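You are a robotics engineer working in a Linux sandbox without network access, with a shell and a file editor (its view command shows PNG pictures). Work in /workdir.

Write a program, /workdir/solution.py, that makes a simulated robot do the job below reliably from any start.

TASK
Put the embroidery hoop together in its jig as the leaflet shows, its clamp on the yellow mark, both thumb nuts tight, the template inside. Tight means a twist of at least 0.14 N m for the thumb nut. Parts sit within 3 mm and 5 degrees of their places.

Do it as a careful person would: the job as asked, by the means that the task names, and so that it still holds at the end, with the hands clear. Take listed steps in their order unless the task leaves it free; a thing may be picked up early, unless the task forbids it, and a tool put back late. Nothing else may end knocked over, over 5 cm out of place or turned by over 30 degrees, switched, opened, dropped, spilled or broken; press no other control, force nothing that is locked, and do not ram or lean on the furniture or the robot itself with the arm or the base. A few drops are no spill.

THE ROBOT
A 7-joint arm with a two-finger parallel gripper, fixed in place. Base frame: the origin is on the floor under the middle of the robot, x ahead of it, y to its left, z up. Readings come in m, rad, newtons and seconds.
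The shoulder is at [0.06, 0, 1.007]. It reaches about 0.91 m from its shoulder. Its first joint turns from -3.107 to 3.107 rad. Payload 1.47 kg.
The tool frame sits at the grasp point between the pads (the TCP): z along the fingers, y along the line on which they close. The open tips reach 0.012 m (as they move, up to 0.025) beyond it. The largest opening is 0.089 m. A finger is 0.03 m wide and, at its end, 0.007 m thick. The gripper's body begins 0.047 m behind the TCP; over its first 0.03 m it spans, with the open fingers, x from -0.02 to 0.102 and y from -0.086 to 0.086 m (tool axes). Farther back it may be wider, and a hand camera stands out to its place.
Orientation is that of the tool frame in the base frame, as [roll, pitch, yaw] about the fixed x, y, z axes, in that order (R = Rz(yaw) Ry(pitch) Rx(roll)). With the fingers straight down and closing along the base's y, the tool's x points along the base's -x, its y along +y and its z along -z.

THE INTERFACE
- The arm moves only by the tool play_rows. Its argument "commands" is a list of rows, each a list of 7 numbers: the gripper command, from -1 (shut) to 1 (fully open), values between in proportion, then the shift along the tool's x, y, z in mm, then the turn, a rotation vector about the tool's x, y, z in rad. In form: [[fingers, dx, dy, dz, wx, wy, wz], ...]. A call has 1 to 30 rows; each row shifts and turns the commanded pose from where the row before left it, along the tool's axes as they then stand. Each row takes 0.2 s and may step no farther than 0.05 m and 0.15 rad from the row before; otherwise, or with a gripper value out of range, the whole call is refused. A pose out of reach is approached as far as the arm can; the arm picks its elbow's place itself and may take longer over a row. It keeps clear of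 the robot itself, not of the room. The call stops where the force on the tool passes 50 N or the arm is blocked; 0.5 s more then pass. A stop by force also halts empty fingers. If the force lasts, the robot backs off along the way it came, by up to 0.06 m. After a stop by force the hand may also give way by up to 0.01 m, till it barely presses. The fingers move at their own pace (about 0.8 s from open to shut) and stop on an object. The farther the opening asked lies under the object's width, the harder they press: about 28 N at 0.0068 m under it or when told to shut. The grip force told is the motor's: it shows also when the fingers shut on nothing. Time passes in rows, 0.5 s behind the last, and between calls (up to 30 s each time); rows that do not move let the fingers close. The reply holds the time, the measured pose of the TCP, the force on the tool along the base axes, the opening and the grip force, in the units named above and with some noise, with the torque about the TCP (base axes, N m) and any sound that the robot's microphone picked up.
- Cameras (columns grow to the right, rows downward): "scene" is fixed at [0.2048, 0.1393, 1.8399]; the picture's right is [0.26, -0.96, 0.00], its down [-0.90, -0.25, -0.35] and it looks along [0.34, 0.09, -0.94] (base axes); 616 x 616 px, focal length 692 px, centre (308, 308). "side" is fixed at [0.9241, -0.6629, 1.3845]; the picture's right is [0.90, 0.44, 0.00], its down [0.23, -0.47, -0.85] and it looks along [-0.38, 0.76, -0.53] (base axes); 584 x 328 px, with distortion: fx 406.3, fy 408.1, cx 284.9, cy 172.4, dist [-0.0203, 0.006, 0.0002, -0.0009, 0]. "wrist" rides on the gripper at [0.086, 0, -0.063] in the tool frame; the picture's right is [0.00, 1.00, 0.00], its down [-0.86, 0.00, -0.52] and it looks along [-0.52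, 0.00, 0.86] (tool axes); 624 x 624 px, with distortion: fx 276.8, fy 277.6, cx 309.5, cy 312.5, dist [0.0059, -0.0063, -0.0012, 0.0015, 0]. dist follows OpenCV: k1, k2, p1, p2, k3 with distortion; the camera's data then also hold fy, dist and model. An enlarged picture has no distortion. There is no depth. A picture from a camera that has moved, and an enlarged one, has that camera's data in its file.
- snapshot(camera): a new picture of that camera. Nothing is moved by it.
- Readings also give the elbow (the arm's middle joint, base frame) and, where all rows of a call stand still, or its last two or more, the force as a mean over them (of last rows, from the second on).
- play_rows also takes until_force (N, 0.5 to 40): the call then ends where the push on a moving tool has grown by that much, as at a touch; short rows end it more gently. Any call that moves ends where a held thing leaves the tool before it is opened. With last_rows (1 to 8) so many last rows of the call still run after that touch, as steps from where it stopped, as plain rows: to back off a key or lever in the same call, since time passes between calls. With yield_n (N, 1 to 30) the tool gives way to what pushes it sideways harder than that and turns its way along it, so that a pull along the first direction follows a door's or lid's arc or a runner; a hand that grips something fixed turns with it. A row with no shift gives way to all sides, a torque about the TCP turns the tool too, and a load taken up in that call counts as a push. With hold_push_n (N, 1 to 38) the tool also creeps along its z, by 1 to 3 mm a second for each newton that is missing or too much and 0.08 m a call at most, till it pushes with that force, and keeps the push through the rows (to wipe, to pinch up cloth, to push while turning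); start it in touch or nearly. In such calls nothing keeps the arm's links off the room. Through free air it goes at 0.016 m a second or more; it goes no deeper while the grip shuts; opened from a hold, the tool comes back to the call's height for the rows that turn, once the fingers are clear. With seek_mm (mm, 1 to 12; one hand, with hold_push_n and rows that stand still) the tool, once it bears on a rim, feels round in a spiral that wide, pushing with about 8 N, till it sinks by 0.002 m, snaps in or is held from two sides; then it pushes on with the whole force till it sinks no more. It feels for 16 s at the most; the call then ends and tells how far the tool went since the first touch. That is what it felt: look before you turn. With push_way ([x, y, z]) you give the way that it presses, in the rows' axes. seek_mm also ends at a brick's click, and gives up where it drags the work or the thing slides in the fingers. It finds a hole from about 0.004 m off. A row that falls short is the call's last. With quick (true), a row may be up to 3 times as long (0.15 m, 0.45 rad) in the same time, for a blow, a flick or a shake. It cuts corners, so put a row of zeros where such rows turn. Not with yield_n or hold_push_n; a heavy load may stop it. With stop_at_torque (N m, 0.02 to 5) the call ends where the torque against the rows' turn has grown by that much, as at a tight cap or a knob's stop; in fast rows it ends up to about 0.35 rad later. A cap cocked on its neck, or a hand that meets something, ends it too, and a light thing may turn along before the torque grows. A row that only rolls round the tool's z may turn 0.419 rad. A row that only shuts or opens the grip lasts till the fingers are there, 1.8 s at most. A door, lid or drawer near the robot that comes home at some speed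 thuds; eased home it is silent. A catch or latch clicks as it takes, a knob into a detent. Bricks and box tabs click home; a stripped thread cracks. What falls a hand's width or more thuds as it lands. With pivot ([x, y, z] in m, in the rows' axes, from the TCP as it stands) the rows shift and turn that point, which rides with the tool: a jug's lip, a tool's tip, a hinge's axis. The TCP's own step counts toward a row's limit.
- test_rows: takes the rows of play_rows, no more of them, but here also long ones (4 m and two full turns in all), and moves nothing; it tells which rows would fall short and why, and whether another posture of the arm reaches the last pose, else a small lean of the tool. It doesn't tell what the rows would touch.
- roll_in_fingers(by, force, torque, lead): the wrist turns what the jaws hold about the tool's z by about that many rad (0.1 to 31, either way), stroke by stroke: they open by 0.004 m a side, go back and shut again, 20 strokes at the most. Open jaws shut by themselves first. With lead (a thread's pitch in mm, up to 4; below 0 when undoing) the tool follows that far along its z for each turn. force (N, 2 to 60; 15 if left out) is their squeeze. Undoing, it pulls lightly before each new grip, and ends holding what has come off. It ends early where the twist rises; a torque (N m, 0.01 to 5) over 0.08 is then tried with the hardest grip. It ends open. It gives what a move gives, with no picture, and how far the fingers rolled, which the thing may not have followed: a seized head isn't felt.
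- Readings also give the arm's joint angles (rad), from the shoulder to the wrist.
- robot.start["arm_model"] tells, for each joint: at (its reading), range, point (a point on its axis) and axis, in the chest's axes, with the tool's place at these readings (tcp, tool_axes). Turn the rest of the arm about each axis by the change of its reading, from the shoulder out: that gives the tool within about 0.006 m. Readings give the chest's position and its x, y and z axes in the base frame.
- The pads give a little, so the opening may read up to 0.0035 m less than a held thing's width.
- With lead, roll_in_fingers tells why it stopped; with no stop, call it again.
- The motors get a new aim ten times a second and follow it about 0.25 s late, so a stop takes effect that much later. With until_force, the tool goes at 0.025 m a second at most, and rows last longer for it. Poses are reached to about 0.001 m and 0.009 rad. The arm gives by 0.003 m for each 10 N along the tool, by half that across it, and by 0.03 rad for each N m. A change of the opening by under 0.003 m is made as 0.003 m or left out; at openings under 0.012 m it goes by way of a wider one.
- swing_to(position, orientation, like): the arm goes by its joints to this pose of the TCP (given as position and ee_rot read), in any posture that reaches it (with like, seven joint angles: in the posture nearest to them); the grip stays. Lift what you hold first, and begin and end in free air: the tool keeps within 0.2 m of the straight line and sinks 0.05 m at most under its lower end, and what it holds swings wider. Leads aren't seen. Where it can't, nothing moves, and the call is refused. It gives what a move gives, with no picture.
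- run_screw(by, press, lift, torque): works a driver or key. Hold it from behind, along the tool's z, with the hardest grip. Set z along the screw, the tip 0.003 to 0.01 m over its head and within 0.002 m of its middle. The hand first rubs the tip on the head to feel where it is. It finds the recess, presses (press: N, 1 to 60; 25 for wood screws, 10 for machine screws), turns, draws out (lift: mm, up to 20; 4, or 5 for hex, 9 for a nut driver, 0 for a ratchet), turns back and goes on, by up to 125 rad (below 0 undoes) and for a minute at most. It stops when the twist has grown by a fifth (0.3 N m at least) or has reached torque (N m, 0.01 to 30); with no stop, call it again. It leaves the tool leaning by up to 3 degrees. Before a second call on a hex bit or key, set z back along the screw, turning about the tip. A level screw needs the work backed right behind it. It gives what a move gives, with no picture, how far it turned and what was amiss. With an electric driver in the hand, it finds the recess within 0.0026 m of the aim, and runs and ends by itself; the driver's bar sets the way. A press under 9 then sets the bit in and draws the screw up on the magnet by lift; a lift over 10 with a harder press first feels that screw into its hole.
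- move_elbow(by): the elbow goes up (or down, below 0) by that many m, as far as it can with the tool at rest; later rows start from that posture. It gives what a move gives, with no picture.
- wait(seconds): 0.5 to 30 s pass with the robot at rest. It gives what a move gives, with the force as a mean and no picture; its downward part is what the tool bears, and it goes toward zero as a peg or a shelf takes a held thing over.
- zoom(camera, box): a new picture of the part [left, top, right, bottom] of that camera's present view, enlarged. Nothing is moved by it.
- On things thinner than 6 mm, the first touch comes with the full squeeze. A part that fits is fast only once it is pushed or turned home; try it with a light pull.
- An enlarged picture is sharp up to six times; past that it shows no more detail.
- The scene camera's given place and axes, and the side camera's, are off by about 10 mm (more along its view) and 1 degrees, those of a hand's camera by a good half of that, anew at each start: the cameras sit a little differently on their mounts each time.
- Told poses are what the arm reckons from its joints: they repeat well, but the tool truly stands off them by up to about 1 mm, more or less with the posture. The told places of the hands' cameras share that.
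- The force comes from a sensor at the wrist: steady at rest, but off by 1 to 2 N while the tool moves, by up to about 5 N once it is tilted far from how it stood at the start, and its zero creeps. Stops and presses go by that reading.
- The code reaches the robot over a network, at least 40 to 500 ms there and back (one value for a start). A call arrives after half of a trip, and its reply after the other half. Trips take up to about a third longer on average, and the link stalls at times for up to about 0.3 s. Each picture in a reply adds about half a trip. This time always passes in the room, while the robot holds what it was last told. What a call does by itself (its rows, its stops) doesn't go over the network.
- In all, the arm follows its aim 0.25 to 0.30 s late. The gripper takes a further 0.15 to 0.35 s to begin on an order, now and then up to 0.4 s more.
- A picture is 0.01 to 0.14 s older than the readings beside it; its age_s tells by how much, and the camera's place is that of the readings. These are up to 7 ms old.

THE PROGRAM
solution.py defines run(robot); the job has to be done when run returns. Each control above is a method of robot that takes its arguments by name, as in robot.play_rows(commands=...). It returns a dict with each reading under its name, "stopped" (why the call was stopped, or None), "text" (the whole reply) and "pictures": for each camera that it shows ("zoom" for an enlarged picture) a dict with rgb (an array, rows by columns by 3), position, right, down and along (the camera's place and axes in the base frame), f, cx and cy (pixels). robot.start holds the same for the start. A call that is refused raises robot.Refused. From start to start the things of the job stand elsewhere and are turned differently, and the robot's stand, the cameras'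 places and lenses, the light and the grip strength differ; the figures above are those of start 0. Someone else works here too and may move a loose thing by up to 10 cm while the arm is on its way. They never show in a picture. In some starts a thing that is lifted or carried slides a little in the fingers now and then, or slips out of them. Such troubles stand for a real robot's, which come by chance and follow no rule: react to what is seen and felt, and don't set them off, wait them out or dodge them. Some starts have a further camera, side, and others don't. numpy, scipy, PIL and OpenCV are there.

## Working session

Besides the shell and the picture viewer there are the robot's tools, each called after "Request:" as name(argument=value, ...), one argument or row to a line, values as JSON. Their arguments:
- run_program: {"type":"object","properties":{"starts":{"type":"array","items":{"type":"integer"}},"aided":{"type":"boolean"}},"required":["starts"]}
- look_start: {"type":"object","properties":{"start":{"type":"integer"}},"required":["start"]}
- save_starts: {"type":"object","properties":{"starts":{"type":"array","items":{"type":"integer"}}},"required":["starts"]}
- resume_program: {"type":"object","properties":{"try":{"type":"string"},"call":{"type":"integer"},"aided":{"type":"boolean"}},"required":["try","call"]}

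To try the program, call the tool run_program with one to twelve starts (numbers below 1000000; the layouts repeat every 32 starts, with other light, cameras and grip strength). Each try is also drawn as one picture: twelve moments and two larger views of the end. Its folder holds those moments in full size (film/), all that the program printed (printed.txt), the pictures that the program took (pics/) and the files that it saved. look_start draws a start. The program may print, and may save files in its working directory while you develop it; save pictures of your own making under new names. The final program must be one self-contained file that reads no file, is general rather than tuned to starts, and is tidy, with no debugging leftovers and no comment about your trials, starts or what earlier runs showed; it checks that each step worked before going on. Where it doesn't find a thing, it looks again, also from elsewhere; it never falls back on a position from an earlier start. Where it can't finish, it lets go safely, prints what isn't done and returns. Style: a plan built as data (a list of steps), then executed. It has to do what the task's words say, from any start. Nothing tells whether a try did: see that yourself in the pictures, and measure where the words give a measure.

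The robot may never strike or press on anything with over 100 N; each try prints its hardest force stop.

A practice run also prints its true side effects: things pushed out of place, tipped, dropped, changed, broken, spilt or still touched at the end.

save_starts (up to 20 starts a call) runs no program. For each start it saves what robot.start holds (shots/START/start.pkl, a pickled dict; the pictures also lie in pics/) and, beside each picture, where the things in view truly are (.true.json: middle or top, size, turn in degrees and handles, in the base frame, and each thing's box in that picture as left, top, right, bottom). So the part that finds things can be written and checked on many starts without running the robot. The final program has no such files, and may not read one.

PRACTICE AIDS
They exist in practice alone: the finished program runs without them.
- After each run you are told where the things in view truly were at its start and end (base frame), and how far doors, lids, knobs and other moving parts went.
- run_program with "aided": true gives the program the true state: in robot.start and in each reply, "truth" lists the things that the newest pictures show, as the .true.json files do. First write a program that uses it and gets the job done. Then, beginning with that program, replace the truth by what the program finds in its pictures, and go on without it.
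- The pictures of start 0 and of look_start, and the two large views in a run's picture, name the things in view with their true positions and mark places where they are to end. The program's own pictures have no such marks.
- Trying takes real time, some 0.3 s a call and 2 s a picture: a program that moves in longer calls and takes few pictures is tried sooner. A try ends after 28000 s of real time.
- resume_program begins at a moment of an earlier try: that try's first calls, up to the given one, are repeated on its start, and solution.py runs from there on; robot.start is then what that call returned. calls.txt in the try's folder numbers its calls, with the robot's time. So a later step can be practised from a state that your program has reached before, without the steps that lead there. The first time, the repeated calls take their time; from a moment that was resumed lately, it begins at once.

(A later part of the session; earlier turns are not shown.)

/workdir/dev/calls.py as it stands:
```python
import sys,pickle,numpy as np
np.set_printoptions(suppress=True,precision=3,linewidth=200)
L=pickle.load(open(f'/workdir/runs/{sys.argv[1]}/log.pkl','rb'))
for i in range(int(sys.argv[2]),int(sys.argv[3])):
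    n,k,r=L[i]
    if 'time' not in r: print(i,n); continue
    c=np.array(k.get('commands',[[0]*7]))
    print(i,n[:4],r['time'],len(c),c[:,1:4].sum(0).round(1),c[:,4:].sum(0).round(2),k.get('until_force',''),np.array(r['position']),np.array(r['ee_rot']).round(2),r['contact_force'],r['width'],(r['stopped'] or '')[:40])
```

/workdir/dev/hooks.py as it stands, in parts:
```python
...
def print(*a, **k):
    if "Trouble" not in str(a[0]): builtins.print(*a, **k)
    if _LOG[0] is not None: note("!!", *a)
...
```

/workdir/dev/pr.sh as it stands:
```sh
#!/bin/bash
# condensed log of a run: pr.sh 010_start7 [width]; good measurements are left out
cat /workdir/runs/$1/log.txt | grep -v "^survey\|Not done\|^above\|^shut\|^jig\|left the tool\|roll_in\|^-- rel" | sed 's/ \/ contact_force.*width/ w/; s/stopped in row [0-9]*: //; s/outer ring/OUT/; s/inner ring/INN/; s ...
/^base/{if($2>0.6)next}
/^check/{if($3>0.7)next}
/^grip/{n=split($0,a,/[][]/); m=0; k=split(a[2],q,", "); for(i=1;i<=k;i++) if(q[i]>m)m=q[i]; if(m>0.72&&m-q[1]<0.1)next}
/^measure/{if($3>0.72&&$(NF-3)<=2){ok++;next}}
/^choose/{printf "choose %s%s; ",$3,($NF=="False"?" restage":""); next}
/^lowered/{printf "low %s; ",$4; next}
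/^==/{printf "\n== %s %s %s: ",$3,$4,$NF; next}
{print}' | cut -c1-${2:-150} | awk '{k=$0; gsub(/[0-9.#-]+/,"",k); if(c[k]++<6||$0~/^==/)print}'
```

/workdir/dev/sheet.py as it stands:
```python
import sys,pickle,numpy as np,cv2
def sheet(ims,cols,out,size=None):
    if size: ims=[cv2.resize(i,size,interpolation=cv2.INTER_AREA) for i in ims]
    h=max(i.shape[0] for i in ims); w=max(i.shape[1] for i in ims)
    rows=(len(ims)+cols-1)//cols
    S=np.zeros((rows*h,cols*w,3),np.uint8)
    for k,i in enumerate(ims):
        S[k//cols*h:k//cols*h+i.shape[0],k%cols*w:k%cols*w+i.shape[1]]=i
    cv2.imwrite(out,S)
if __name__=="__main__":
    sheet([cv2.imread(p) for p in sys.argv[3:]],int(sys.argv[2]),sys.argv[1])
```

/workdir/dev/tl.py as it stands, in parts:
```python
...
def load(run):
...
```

```bash
cd /workdir && dev/pr.sh 014_start15 170; echo; echo ------; dev/pr.sh 014_start2 200
```

```text
== OUT in 40.0: choose 1.24; low -0.1; 
== INN in 144.2: choose 3.79; grip INN [0.7, 0.98] change [-2.4 0.5 1.2 | 1.1 0.5 2.4] w 0.0071 ov8
low 6.3; 
== right arm 206.5: choose 2.5; low -0.1; base 0.53 [-0.9 -0.4 0 | 0 0 -0.3] ov18

== left arm 268.5: choose 0.57; choose 1.53; base 0.35 [-0.4 0.3 0 | 0 0 -0.1] ov25
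low 0.1; base 0.52 [-0.2 0.6 0 | 0 0.0 -0.4] ov26

== right NUT, 340.2: choose 0.23; !! DROP
measure NUT 0.72 [76.6 -41.1 11.0 | 52.8 90.3 90.3] #222 err 1 tilt 90/90 ov31

== right NUT, 438.0: choose 36.79 restage; 
== right NUT, 504.8: choose 22.85 restage; !! a pose is out of reach
!! a pose is out of reach

== right NUT, 611.5: choose 0.23; !! DROP

== right NUT, 706.2: choose 0.27; base 0.43 [-0.3 -0.4 0 | 0 0 -0.2] ov63
low 4.9; 
== left NUT, 780.6: choose 0.26; choose 1.52; choose 1.41; !! DROP
== left NUT, 896.5: choose 24.83 restage; !! a pose is out of reach
!! a pose is out of reach
== left NUT, 990.6: choose 22.55 restage; 
== left NUT, 1067.8: choose 0.26; !! DROP
base 0.54 [-0.7 0.2 0.1 | 0 0 -0.0] ov93
== left NUT, 1161.4: choose 0.26; base 0.35 [-2.5 1.0 0 | 0 0 0.5] ov100
low 5.5; 
== template inside 1229.5: choose 0; !! DROP
base 0.59 [-1.7 -0.8 0.1 | 0 0 -0.2] ov105
base 0.56 [-0.9 0.3 0.1 | 0 0 -0.1] ov111
== template inside 1324.1: choose 0; !! DROP
base 0.55 [-0.8 0.3 0.1 | 0 0 -0.0] ov122
== template inside 1407.1: base 0.34 [-1.9 -0.1 0 | 0 0 -0.4] ov131
base 0.54 [-0.8 0.3 0.1 | 0 0 -0.1] ov135
choose 7.88; true up 2.1 0.8 [-1.3 0.4 0 | 0 0.0 0.2]
choose 7.88; base 0.58 [0.7 -0.8 0.1 | 0 0 0.1] ov147
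base 0.51 [0.4 -0.5 0 | 0 0 -0.1] ov151
true up 1.7 0.8 [-0.7 0.6 0 | 0 0.0 -0.0]
!! calls 839 cpu 220

------

== OUT in 33.8: choose 0.89; !! DROP

== OUT in 101.2: choose 0.65; !! DROP

== OUT in 145.9: choose 0.65; low 0.3; 
== INN in 211.1: choose 3.23; low 6.7; 
== right arm 261.6: choose 0.86; choose 1.16; low 0.2; base 0.49 [0.0 -0.1 0 | 0 0.0 0.5] ov26

== left arm 313.3: choose 0.98; choose 1.86; base 0.43 [2.0 0.3 0 | 0 0 1.0] ov33
low 4.9; low 0.2; base 0.54 [1.4 -0.2 0 | 0 0 -0.4] ov34

== right NUT, 366.4: choose 0.24; !! DROP
base 0.55 [0.5 0.7 0.1 | 0 0 0.2] ov44

== right NUT, 435.3: choose 25.17 restage; 
== right NUT, 505.9: choose 0.24; grip NUT [0.2, 0.98] change [-0.1 0.4 -9.6 | -0.6 -0.4 0.0] w 0.0221 ov60
!! DROP
== right NUT, 575.0: choose 24.03 restage;    <431 play_rows> time: 615.3 w: 0.0221 / stops so far: 1, the hardest at 50 N / the force on the tool passed its limit at 50 N (the readings are from after
   <432 play_rows> time: 616.3 w: 0.0304 / stops so far: 2, the hardest at 50 N / the force on the tool passed its limit at 50 N (the readings are from after the stop)
== right NUT, 633.0: choose 0.24; base 0.27 [-0.3 0.2 0 | 0 0 -0.4] ov77
low 5.9; 
== left NUT, 697.8: choose 0.42; !! DROP
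== left NUT, 742.2: choose 24.31 restage; 
== left NUT, 809.7: choose 22.48 restage; 
== left NUT, 875.2: choose 0.27; !! DROP
!! a pose is out of reach
!! a pose is out of reach
== left NUT, 959.0: choose 1.13; reach failed True [-0.2 -0.3 -5.8 | 0 -0.1 0.1]
choose 0.82; reach failed True [-0.3 -0.5 -4.7 | 0 -0.2 0.2]
choose 4.5; reach failed True [-0.3 0.2 -5.9 | 0 -0.1 0.0]
choose 4.81; reach failed True [-0.7 -0.1 -4.9 | -0.2 0.1 0.1]
drag 4.5926266359230876e-05 [-20. -20.   0.] [-77.8 -53.0 40.0 | 142.9 109.4 0.0]
drag from [-0.2 -0.3 -0.2 | 0.1 -0.1 -0.0] [0.7, -0.4, 2.2]
drag pressed [-0.2 -0.4 -0.1 | 0.1 -0.1 -0.0] [1.0, -0.1, 1.9]
drag to [-22.2 -12.8 -0.1 | 0.1 0.1 0.1] [3.2, -0.1, 2.8]
!! the fingers don't get round the NUT
== left NUT, 1083.3: choose 0.65; low 4.9; 
== template inside 1140.1: choose 0.56; !! DROP
base 0.45 [0.9 0.7 0 | 0 0 -0.4] ov122
base 0.58 [0.9 0.7 0 | 0 0 -0.3] ov124
== template inside 1213.8: choose 0; !! DROP
base 0.44 [0.5 0.5 0 | 0 0 -0.4] ov133
base 0.56 [0.5 0.4 0 | 0 0 -0.3] ov135
== template inside 1280.8: choose 0; !! DROP
base 0.47 [0.9 0.5 0 | 0 0 -0.4] ov144
== template inside 1343.0: choose 0; low 0.6; choose 7.9; true up 4.0 0.6 [-3.4 -0.4 0 | 0 0.0 0.1]
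choose 7.89; true up 1.5 0.7 [-0.8 -0.3 0 | 0 0.0 -0.1]
!! calls 1028 cpu 250
```

```bash
cd /workdir && sed -n '/tight 575/,/tight 633/p' runs/014_start2/log.txt | cut -c1-330; python dev/calls.py 014_start2 424 438; sed -n '/tight 875/,/tight 1083/p' runs/014_start2/log.txt | grep -v "^base\|^check" | cut -c1-250
```

```text
== the right thumb nut, tight 575.0
choose thumb nut 24.03 [-0.0 20.0 16.6 | 83.8 -83.8 58.6] rolls 1.82 False
measure thumb nut 0.96 [40.1 -67.4 11.2 | 84.0 38.2 38.2] [0.96, 0.96] #414 err 1 tilt 90/90 ov69
measure thumb nut 0.89 [40.5 -66.9 11.3 | 84.7 35.9 35.8] [0.89, 0.92] #419 err 1 tilt 90/90 ov70
shut thumb nut 0.0221 28.3 [2.1, 1.5, 1.0] [-0.2 0.1 -0.9 | 0.1 -0.2 0.1]
grip thumb nut [0.96] change [-0.2 -0.3 -0.3 | -1.4 0.7 -0.1] w 0.0221 ov71
   <431 play_rows> time: 615.3 / contact_force: [2.2, 0.2, 1.3] / moment: [-0.16, 0.26, -0.08] / width: 0.0221 / stops so far: 1, the hardest at 50 N / stopped in row 13: the force on the tool passed its limit at 50 N (the readings are from after the stop); the commanded pose is now the measured one
   <432 play_rows> time: 616.3 / contact_force: [1.4, 1.6, 0.8] / moment: [-0.27, 0.09, -0.21] / width: 0.0304 / stops so far: 2, the hardest at 50 N / stopped in row 1: the force on the tool passed its limit at 50 N (the readings are from after the stop); the commanded pose is now the measured one
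measure thumb nut 0.94 [38.1 -155.1 -15.2 | -0.8 1.2 149.8] [0.94, 0.98] #442 err 1 tilt 1/0 ov72
== the right thumb nut, tight 633.0
424 play 598.6 5 [-13.3   0.  -36.4] [0. 0. 0.]  [0.593 0.151 0.844] [-3.14  0.35 -1.56] [2.2, 1.4, 0.4] 0.0221 
425 wait 599.7 1 [0 0 0] [0 0 0]  [0.593 0.151 0.844] [-3.14  0.35 -1.56] [1.8, 1.6, 0.4] 0.0221 
426 snapshot
427 zoom
428 play 602.6 1 [-0.1  0.  -0.3] [0. 0. 0.]  [0.593 0.151 0.844] [-3.14  0.35 -1.56] [2.0, 1.4, 0.2] 0.0221 
429 play 608.2 24 [-20.6  72.5 -15.3] [ 0.44  1.18 -1.65]  [0.517 0.105 0.841] [-3.12 -0.86  0.25] [1.4, 2.4, -0.8] 0.0221 
430 play 612.1 16 [-41.5   0.8  36.5] [-0.  0. -0.] 4 [0.519 0.105 0.785] [-3.12 -0.86  0.25] [1.1, 2.0, -0.4] 0.0221 
431 play 615.3 14 [-12.8   0.3  11.2] [-0.  0. -0.] 4 [0.518 0.103 0.775] [-3.13 -0.86  0.25] [2.2, 0.2, 1.3] 0.0221 stopped in row 13: the force on the tool
432 play 616.3 1 [0. 0. 0.] [0. 0. 0.]  [0.518 0.104 0.774] [-3.12 -0.86  0.25] [1.4, 1.6, 0.8] 0.0304 stopped in row 1: the force on the tool 
433 play 617.9 5 [ -0.  -0. -20.] [0. 0. 0.]  [0.503 0.1   0.787] [-3.13 -0.86  0.25] [1.2, 2.2, -0.3] 0.0307 
434 play 619.6 5 [ 39.   -0.8 -34.3] [0. 0. 0.]  [0.504 0.1   0.839] [-3.12 -0.85  0.25] [1.3, 2.0, -0.4] 0.0307 
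435 play 621.4 1 [0. 0. 0.] [0. 0. 0.]  [0.504 0.1   0.839] [-3.13 -0.85  0.25] [1.1, 2.0, -0.5] 0.0888 
436 play 625.7 18 [ 68.2  -8.3 -25.4] [ 0.43 -0.96 -1.14]  [0.535 0.15  0.891] [3.13 0.11 1.52] [0.9, -0.8, -0.3] 0.0888 
437 wait 626.8 1 [0 0 0] [0 0 0]  [0.535 0.15  0.891] [3.13 0.1  1.52] [0.8, -0.6, -0.4] 0.0888 
== the left thumb nut, tight 875.2
choose thumb nut 0.27 [0.0 0.0 27.0 | 127.3 -127.3 -0.0] rolls -0.04 0.8
measure thumb nut 0.95 [-197.7 -152.0 -15.9 | -0.0 -0.0 179.6] [0.95, 0.95] #584 err 0 tilt 0/0 ov90
measure thumb nut 1.0 [-197.9 -152.0 -15.9 | -0.0 -0.0 179.6] [1.0, 0.98] #589 err 0 tilt 0/0 ov91
shut thumb nut 0.0211 27.8 [1.4, 0.2, -0.4] [0.3 -0.4 -0.3 | 0.0 0.1 0.0]
grip thumb nut [0.99] change [0.5 -0.0 0.5 | 0.5 0.1 0.0] w 0.0211 ov92
-- released
!! Trouble: the part slipped in the fingers
!! Trouble: a pose is out of reach
!! Trouble: a pose is out of reach
measure thumb nut 0.9 [-77.8 -52.5 0.2 | 1.5 -3.8 132.7] [0.9, 0.93] #617 err 0 tilt 3/0 ov93
== the left thumb nut, tight 959.0
choose thumb nut 1.13 [0.0 0.0 27.0 | 90.0 -155.9 -0.0] rolls 1.08 0.8
measure thumb nut 0.93 [-77.8 -53.2 -0.0 | 0.0 0.0 132.8] [0.93, 0.93] #640 err 1 tilt 0/0 ov101
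reach failed True [-0.2 -0.3 -5.8 | -0.0 -0.1 0.1]
choose thumb nut 0.82 [0.0 0.0 27.0 | 155.9 90.0 0.0] rolls -2.06 0.8
measure thumb nut 0.93 [-77.7 -53.1 -0.0 | -0.0 -0.0 132.8] [0.93, 0.92] #649 err 0 tilt 0/0 ov102
reach failed True [-0.3 -0.5 -4.7 | 0.0 -0.2 0.2]
choose thumb nut 4.5 [0.0 0.0 27.0 | 109.6 -142.8 -0.0] rolls 0.82 1.07
measure thumb nut 0.94 [-77.9 -53.2 -0.0 | -0.0 -0.0 132.8] [0.94, 0.94] #658 err 1 tilt 0/0 ov103
reach failed True [-0.3 0.2 -5.9 | -0.0 -0.1 0.0]
choose thumb nut 4.81 [0.0 0.0 27.0 | 155.9 90.0 0.0] rolls -2.06 0.8
measure thumb nut 0.93 [-77.8 -53.0 0.0 | -0.0 -0.0 132.8] [0.93, 0.92] #667 err 0 tilt 0/0 ov104
reach failed True [-0.7 -0.1 -4.9 | -0.2 0.1 0.1]
drag 4.5926266359230876e-05 [-20. -20.   0.] [-77.8 -53.0 40.0 | 142.9 109.4 0.0]
drag from [-0.2 -0.3 -0.2 | 0.1 -0.1 -0.0] [0.7, -0.4, 2.2]
drag pressed [-0.2 -0.4 -0.1 | 0.1 -0.1 -0.0] [1.0, -0.1, 1.9]
drag to [-22.2 -12.8 -0.1 | 0.1 0.1 0.1] [3.2, -0.1, 2.8]
!! Trouble: the fingers don't get round the thumb nut
measure thumb nut 0.94 [-97.4 -72.9 0.2 | 2.6 -0.1 132.8] [0.94, 0.96] #688 err 0 tilt 2/0 ov105
== the left thumb nut, tight 1083.3
```

```bash
cd /workdir && python dev/calls.py 014_start2 600 675 | grep -v "snap\|zoom\|wait"; python dev/sheet.py dev/s1.png 2 runs/014_start2/ov_10[1-4].jpg
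```

```text
601 play 914.7 13 [180.5  59.1   1.4] [-0.    0.01  1.05]  [0.519 0.275 0.838] [-3.14 -0.01 -0.04] [1.4, 0.2, -0.5] 0.0403 
602 play 916.2 1 [0. 0. 0.] [0. 0. 0.]  [0.519 0.275 0.838] [-3.14 -0.01 -0.04] [1.2, 0.2, -0.6] 0.0 
603 play 917.2 2 [0. 0. 0.] [0. 0. 0.]  [0.519 0.275 0.838] [-3.14 -0.01 -0.04] [1.3, -0.1, -0.6] 0.0 
604 play 918.7 1 [0. 0. 0.] [0. 0. 0.]  [0.519 0.275 0.838] [-3.14 -0.01 -0.04] [1.3, 0.0, -0.5] 0.008 
605 play 920.3 1 [0. 0. 0.] [0. 0. 0.]  [0.519 0.275 0.838] [-3.14 -0.01 -0.04] [1.5, 0.1, -0.5] 0.0888 
606 play 921.2 8 [ 36.4  16.7 -54.3] [ 0.03 -0.11  0.72]  [0.519 0.274 0.84 ] [-3.14 -0.01 -0.05] [1.2, 0.1, -0.6] 0.0888 
607 play 922.0 1 [0. 0. 0.] [0. 0. 0.]  [0.519 0.274 0.839] [-3.14 -0.01 -0.05] [1.2, 0.3, -0.3] 0.0888 
608 play 923.1 5 [ 41.3  -8.9 -52.9] [-0.01 -0.11 -0.29]  [0.528 0.275 0.851] [-3.13  0.01  0.02] [1.5, 0.0, -0.3] 0.0888 
609 swin 928.5 1 [0 0 0] [0 0 0]  [0.444 0.17  1.091] [-3.14  0.    0.41] [0.9, -0.1, -0.5] 0.0888 
610 play 929.3 1 [0. 0. 0.] [0. 0. 0.]  [0.444 0.17  1.092] [-3.14  0.    0.41] [1.4, 0.1, -0.4] 0.0888 
611 play 933.2 16 [ 54.6 -80.  199.7] [ 0.09 -0.1   1.77]  [0.528 0.232 0.891] [ 3.14  0.09 -1.36] [1.5, 0.3, -0.2] 0.0888 
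614 play 939.2 20 [ -3.9 -62.1   0.4] [-0.24  0.   -2.39]  [0.541 0.313 0.891] [-3.14  0.1   1.04] [1.0, -0.6, -0.5] 0.0888 
618 play 945.2 1 [0. 0. 0.] [0. 0. 0.]  [0.541 0.312 0.891] [-3.14  0.1   1.04] [0.9, -0.5, -0.4] 0.0888 
619 play 946.8 5 [-11.5  96.5  40.3] [0.01 0.1  0.25]  [0.611 0.244 0.851] [-3.14  0.    0.79] [1.0, 0.1, -0.7] 0.0888 
620 play 947.7 1 [0. 0. 0.] [0. 0. 0.]  [0.611 0.244 0.852] [-3.14  0.    0.79] [1.2, 0.0, -0.3] 0.0888 
624 play 950.8 1 [0. 0. 0.] [0. 0. 0.]  [0.611 0.244 0.852] [-3.14  0.    0.79] [1.0, 0.1, -0.3] 0.0888 
628 play 953.9 1 [0. 0. 0.] [0. 0. 0.]  [0.611 0.244 0.852] [-3.14  0.    0.79] [1.2, 0.0, -0.5] 0.0888 
632 play 957.8 1 [0. 0. 0.] [0. 0. 0.]  [0.611 0.244 0.852] [-3.14  0.    0.79] [1.1, -0.1, -0.5] 0.0888 
636 play 963.7 13 [-85.3 -27.9   2.4] [0.04 0.05 1.35]  [0.515 0.258 0.849] [-3.09 -0.01 -0.56] [1.7, 0.1, -0.3] 0.0888 
637 play 965.3 1 [0. 0. 0.] [0. 0. 0.]  [0.515 0.258 0.849] [-3.09 -0.01 -0.56] [1.6, 0.1, -0.1] 0.0355 
641 play 971.8 4 [ 0.9 -3.2 25.2] [-0.05 -0.02 -0.  ]  [0.519 0.261 0.824] [ 3.14  0.   -0.56] [1.1, -0.2, -0.3] 0.0355 
642 play 975.2 14 [-0.  0. 35.] [-0. -0.  0.] 5 [0.519 0.261 0.794] [-3.14  0.   -0.56] [1.2, -0.5, 0.4] 0.0352 stopped in row 14: the force on the tool
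643 play 977.1 6 [ -0.   0. -25.] [0. 0. 0.]  [0.519 0.261 0.82 ] [ 3.14  0.   -0.56] [1.1, -0.2, -0.6] 0.0355 
644 play 977.9 1 [ -0.   -0.  -16.1] [0. 0. 0.]  [0.518 0.261 0.836] [ 3.14  0.   -0.56] [1.5, -0.2, -0.3] 0.0355 
645 play 983.8 25 [ -0.    0.  -13.1] [-0.    0.   -3.14]  [0.519 0.26  0.849] [3.14 0.   2.58] [1.2, -0.1, -0.3] 0.0355 
646 play 984.6 1 [0. 0. 0.] [0. 0. 0.]  [0.519 0.261 0.85 ] [3.14 0.   2.58] [1.5, -0.4, -0.3] 0.0355 
650 play 988.6 4 [-0.1  0.1 25. ] [ 0. -0.  0.]  [0.519 0.261 0.824] [3.14 0.   2.58] [1.5, -0.1, -0.4] 0.0355 
651 play 992.2 14 [ 0.  0. 35.] [-0.  0.  0.] 5 [0.519 0.261 0.793] [3.14 0.   2.58] [0.9, -1.2, 0.3] 0.0352 stopped in row 14: the force on the tool
652 play 994.0 6 [ -0.  -0. -25.] [0. 0. 0.]  [0.518 0.261 0.819] [3.14 0.   2.58] [1.2, -0.5, -0.3] 0.0355 
653 play 994.9 1 [ -0.   -0.  -17.2] [0. 0. 0.]  [0.519 0.261 0.836] [3.14 0.   2.58] [1.4, -0.3, -0.3] 0.0355 
654 play 1000.3 23 [  0.   -0.  -13.1] [-0.    0.    2.88]  [0.519 0.26  0.849] [ 3.14 -0.   -0.3 ] [1.6, -0.4, -0.5] 0.0355 
655 play 1001.2 1 [0. 0. 0.] [0. 0. 0.]  [0.518 0.261 0.849] [ 3.14  0.   -0.3 ] [1.4, -0.4, -0.5] 0.0355 
659 play 1005.4 4 [-0.3 -0.  25. ] [ 0. -0.  0.]  [0.518 0.261 0.824] [-3.14  0.   -0.3 ] [1.3, -0.3, -0.4] 0.0355 
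660 play 1008.8 14 [ 0.  0. 35.] [ 0. -0.  0.] 5 [0.518 0.261 0.795] [-3.14  0.   -0.3 ] [0.9, -0.9, 0.1] 0.0352 stopped in row 14: the force on the tool
661 play 1010.6 6 [  0.   0. -25.] [0. 0. 0.]  [0.518 0.261 0.82 ] [-3.14  0.   -0.3 ] [1.4, -0.4, -0.4] 0.0355 
662 play 1011.5 1 [  0.  -0. -16.] [0. 0. 0.]  [0.518 0.261 0.835] [-3.14  0.   -0.3 ] [1.2, -0.4, 0.0] 0.0355 
663 play 1017.0 23 [ -0.   -0.  -13.1] [-0.   -0.   -2.88]  [0.518 0.261 0.848] [ 3.14 -0.    2.58] [1.4, -0.1, -0.3] 0.0355 
664 play 1017.9 1 [0. 0. 0.] [0. 0. 0.]  [0.518 0.261 0.848] [ 3.14 -0.    2.58] [1.3, -0.1, -0.4] 0.0355 
668 play 1022.0 4 [-0.2  0.2 25. ] [-0. -0.  0.]  [0.518 0.261 0.823] [ 3.14 -0.    2.58] [1.2, 0.2, -0.1] 0.0355 
669 play 1025.4 14 [ 0.  0. 35.] [-0.  0.  0.] 5 [0.519 0.261 0.794] [ 3.14 -0.    2.58] [1.4, -0.8, 0.1] 0.0352 stopped in row 14: the force on the tool
670 play 1027.2 6 [  0.   0. -25.] [0. 0. 0.]  [0.519 0.261 0.819] [ 3.14 -0.    2.58] [1.3, -0.1, -0.4] 0.0355 
671 play 1028.0 1 [ -0.   0. -17.] [0. 0. 0.]  [0.518 0.261 0.836] [ 3.14 -0.    2.58] [1.4, 0.0, -0.5] 0.0355 
672 play 1035.9 17 [-0.  0.  0.] [0.   0.   2.06]  [0.519 0.261 0.836] [-3.14  0.    0.52] [1.2, 0.1, -0.3] 0.0355 
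673 play 1037.3 1 [0. 0. 0.] [0. 0. 0.]  [0.519 0.261 0.836] [-3.14  0.    0.52] [1.3, 0.2, -0.5] 0.0 
674 play 1038.4 2 [0. 0. 0.] [0. 0. 0.]  [0.519 0.261 0.836] [-3.14  0.    0.52] [1.4, 0.1, -0.6] 0.0 
```

View /workdir/dev/s1.png

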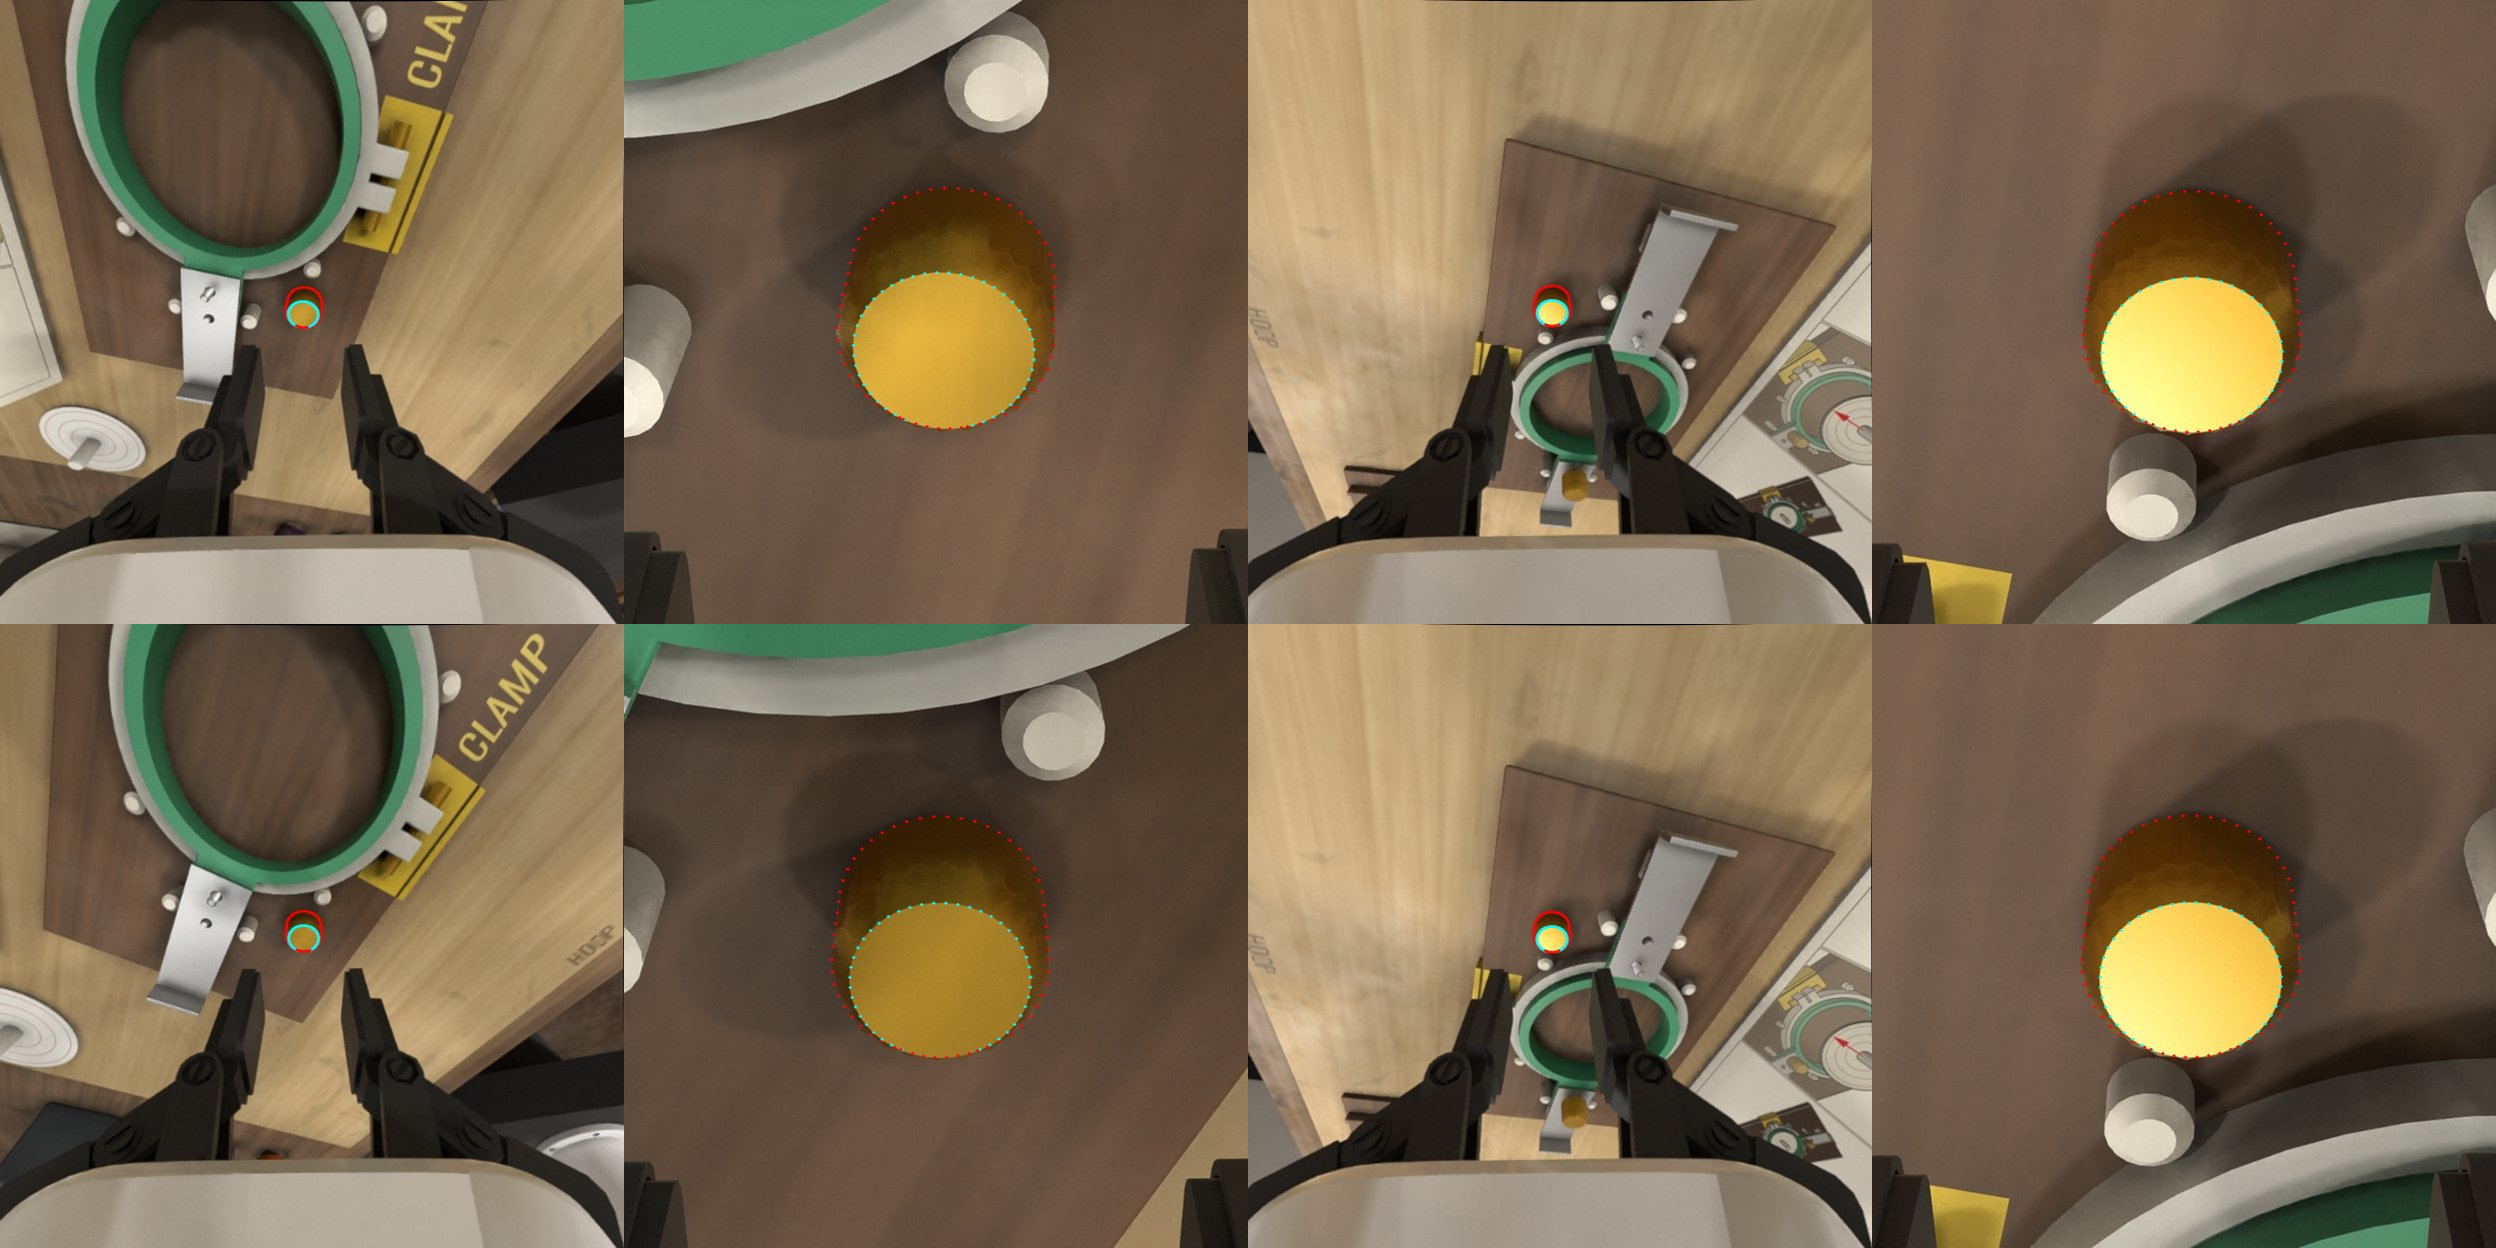

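```bash
cd /workdir && cat > dev/v9.py <<'E'
import pickle,numpy as np,sys
np.set_printoptions(suppress=True,precision=2,linewidth=200)
for run in sys.argv[1:]:
    L=pickle.load(open(f'/workdir/runs/{run}/log.pkl','rb'))
    print(run, np.array(L[0][2]['arm_model']['range']).tolist())
    for i,(n,k,r) in enumerate(L):
        if 'out of reach' in r.get('text',''):
            p=[j for j in range(i-1,0,-1) if 'joint angles' in L[j][2]][0]
            print(i,np.array(L[p][2]['joint angles']),np.array(r['joint angles']),np.array(r['position']),np.array(r['elbow']),[l for l in r['text'].split('\n') if 'reach' in l][0][:250])
    Q=np.array([r['joint angles'] for n,k,r in L if 'joint angles' in r]); print(Q[::40]); print(Q.min(0),Q.max(0))
E
python dev/v9.py 014_start2 014_start15
```

```text
014_start2 [[-3.05433, 3.05433], [-2.02458, 2.05949], [-3.05433, 3.05433], [-0.05236, 3.15905], [-3.05433, 3.05433], [-1.65806, 3.10669], [-3.05433, 3.05433]]
601 [ 1.5   0.71 -1.1   1.89 -2.4  -1.03  2.44] [ 1.07  1.44 -1.62  1.18 -1.67 -1.65  3.06] [0.52 0.27 0.84] [0.24 0.23 1.05] out of reach, approached as far as the arm can: row 8 (row 8: joint 6, 7 at its end (1 is at the shoulder); short by 0.012 m and 0.07 rad)
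606 [ 1.07  1.44 -1.62  1.19 -1.67 -1.65  3.06] [ 1.07  1.44 -1.62  1.2  -1.67 -1.65  3.06] [0.52 0.27 0.84] [0.24 0.23 1.05] out of reach, approached as far as the arm can: row 1 (row 1: joint 6, 7 at its end (1 is at the shoulder); short by 0.003 m and 0.035 rad)
608 [ 1.07  1.44 -1.62  1.19 -1.67 -1.65  3.06] [ 0.99  1.39 -1.54  1.04 -1.74 -1.66  3.06] [0.53 0.27 0.85] [0.26 0.21 1.06] out of reach, approached as far as the arm can: row 2 (row 2: joint 6, 7 at its end (1 is at the shoulder); short by 0.01 m and 0.035 rad)
[[ 1.46 -0.83 -0.8   2.11 -0.56  1.66 -2.35]
 [ 0.17  0.1   0.33  2.15  0.07  0.93  1.14]
 [-0.11  0.5   0.52  1.94 -0.36  0.79  1.39]
 [ 0.3   0.66  0.32  1.69 -0.9   0.75  1.63]
 [-0.49  0.53  0.45  1.76 -0.28  0.91  0.86]
 [-0.85  0.17  1.14  2.63 -0.34  0.46  0.33]
 [-2.02 -0.75  2.16  1.83  0.6   1.26 -0.38]
 [-2.41 -1.07  2.26  0.82  0.69  1.55 -0.7 ]
 [-1.73 -1.03  1.82  2.1   1.17  1.11 -0.77]
 [-1.73 -0.98  1.74  1.64  1.04  1.47  0.6 ]
 [-0.12  0.64  0.94  2.05 -0.56  1.15  0.33]
 [ 0.46 -0.2  -0.04  1.89 -0.01  1.45  0.01]
 [ 0.03  0.49  0.52  1.99 -0.35  0.74 -1.83]
 [ 0.47  0.51  0.08  1.74 -0.05  0.9   0.83]
 [ 0.26  0.57  0.19  1.6  -0.13  0.99 -0.3 ]
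 [ 0.26  0.56  0.19  1.61 -0.12  0.97 -0.29]
 [ 0.05  0.75  0.3   1.29  0.18  1.31 -0.33]
 [ 0.3   0.57  0.04  1.76 -0.03  0.81  0.45]
 [ 0.24  0.57  0.21  1.61 -0.14  0.98 -0.29]]
[-2.45 -1.23 -1.62  0.74 -3.06 -1.66 -2.42] [1.5  1.44 2.64 2.86 2.8  1.81 3.06]
014_start15 [[-3.05433, 3.05433], [-2.02458, 2.05949], [-3.05433, 3.05433], [-0.05236, 3.15905], [-3.05433, 3.05433], [-1.65806, 3.10669], [-3.05433, 3.05433]]
305 [ 0.47  0.88 -0.59  1.07 -2.77 -1.27  1.13] [ 0.26  1.24 -0.79  0.43 -2.49 -1.64  2.08] [0.6  0.06 0.89] [0.35 0.04 1.07] out of reach, approached as far as the arm can: row 9 (row 9: joint 6 at its end (1 is at the shoulder); short by 0.004 m and 0.122 rad)
310 [ 0.32  1.23 -0.8   0.44 -2.5  -1.61  1.77] [ 0.29  1.26 -0.87  0.39 -2.41 -1.65  2.07] [0.6  0.08 0.89] [0.35 0.04 1.07] out of reach, approached as far as the arm can: row 4 (row 4: joint 6 at its end (1 is at the shoulder); short by 0.004 m and 0.14 rad)
498 [ 0.87  1.01 -1.06  1.18 -2.37 -1.47  2.4 ] [ 1.    1.22 -1.53  1.51 -1.93 -1.65  3.07] [0.5  0.15 0.89] [0.25 0.2  1.11] out of reach, approached as far as the arm can: row 10 (row 10: joint 6, 7 at its end (1 is at the shoulder); short by 0.003 m and 0.122 rad)
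500 [ 1.    1.22 -1.53  1.51 -1.93 -1.65  3.06] [ 1.01  1.21 -1.54  1.54 -1.93 -1.64  3.06] [0.5  0.15 0.89] [0.25 0.21 1.11] out of reach, approached as far as the arm can: row 2 (row 2: joint 6, 7 at its end (1 is at the shoulder); short by 0.002 m and 0.105 rad)
[[ 0.98  0.01  0.06  1.86 -0.    1.27 -2.1 ]
 [ 0.21  0.53  0.08  1.87 -0.06  0.74 -2.03]
 [ 0.27  0.89 -0.59  1.22  0.49  1.17  0.45]
 [ 0.29  0.86 -0.61  1.5   0.56  0.96  0.3 ]
 [ 0.41  0.9  -0.49  1.    0.48  1.38  1.02]
 [ 0.44  0.5  -0.6   1.87  0.74  1.05  0.96]
 [ 0.12  0.5  -0.04  1.96  0.03  0.68 -0.2 ]
 [ 0.34  0.79 -0.14  1.32  0.11  1.03  0.44]
 [ 0.55  0.49 -0.27  1.61  0.24  1.11  1.06]
 [ 0.39 -0.2  -0.04  1.9  -0.01  1.45  0.01]
 [-1.55 -0.36  1.88  2.29  0.52  0.79 -0.29]
 [-1.86 -1.02  1.98  1.61  0.98  1.21  1.09]
 [-1.6  -0.62  1.97  1.98  0.69  1.02 -0.3 ]
 [-1.78 -0.89  1.99  1.66  0.87  1.19  0.38]
 [-2.13 -0.98  2.1   1.59  0.91  1.13 -0.17]]
[-2.48 -1.1  -1.54  0.39 -2.77 -1.65 -2.1 ] [1.48 1.26 2.35 2.91 1.24 1.61 3.07]
```

```bash
cd /workdir && python dev/sheet.py dev/s1.png 2 runs/014_start15/ov_100.jpg runs/014_start2/ov_077.jpg runs/014_start15/ov_025.jpg runs/014_start15/ov_131.jpg; sed -n '/tight 1161/,/hoop 1229/p' runs/014_start15/log.txt | cut -c1-200;  grep -B1 -A8 "ov92" runs/014_start15/log.txt | cut -c1-150
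```

```text
== the left thumb nut, tight 1161.4
choose thumb nut 0.26 [0.0 0.0 27.0 | 155.9 -90.0 0.0] rolls 0.02 0.72
measure thumb nut 0.99 [-72.5 -91.9 0.2 | -0.0 0.0 125.9] [0.99, 0.98] #595 err 0 tilt 0/0 ov96
measure thumb nut 0.99 [-72.5 -91.8 0.3 | -0.0 0.0 125.9] [0.99, 0.99] #600 err 1 tilt 0/0 ov97
shut thumb nut 0.0207 27.5 [-0.4, -0.1, -0.3] [0.3 0.1 0.3 | -0.1 -0.3 0.3]
grip thumb nut [1.0] change [-0.0 0.0 -0.1 | 0.2 0.1 0.0] w 0.0207 ov98
grip thumb nut [0.98] change [-0.0 0.1 -0.0 | 0.0 0.0 0.0] w 0.0207 ov99
base 0.35 [-2.5 1.0 0.0 | -0.0 -0.0 0.5] ov100
above [-0.1 0.0 11.8 | -0.3 -0.0 0.1]
lowered [0.2 -0.0 5.5 | -0.3 -0.0 0.0] True [-0.9, -0.7, 0.3] [0.01, -0.11, 0.0]
   <618 roll_in_fingers> time: 1224.9 / contact_force: [-0.6, -0.2, -0.2] / moment: [0.05, -0.1, 0.01] / width: 0.0328 / fingers rolled: 3.002 / strokes: 3
== the template inside the hoop 1229.5
base 0.87 [-1.7 0.7 0.1 | -0.0 -0.0 -0.1] ov91
check hoop arm 0.78 [1.2 -0.4 0.0 | -0.0 0.0 -0.7] middle off [-0.5 -0.4] ov92
base 0.54 [-0.7 0.2 0.1 | -0.0 -0.0 -0.0] ov93
check inner ring 0.91 [-1.1 0.6 0.5 | -0.1 0.0 -0.1] middle off [-1.8  0.8] ov94
check outer ring 0.93 [-0.8 0.0 0.5 | -0.1 0.0 0.1] middle off [-0.8  0. ] ov95
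== the left thumb nut, tight 1161.4
choose thumb nut 0.26 [0.0 0.0 27.0 | 155.9 -90.0 0.0] rolls 0.02 0.72
measure thumb nut 0.99 [-72.5 -91.9 0.2 | -0.0 0.0 125.9] [0.99, 0.98] #595 err 0 tilt 0/0 ov96
measure thumb nut 0.99 [-72.5 -91.8 0.3 | -0.0 0.0 125.9] [0.99, 0.99] #600 err 1 tilt 0/0 ov97
shut thumb nut 0.0207 27.5 [-0.4, -0.1, -0.3] [0.3 0.1 0.3 | -0.1 -0.3 0.3]
```

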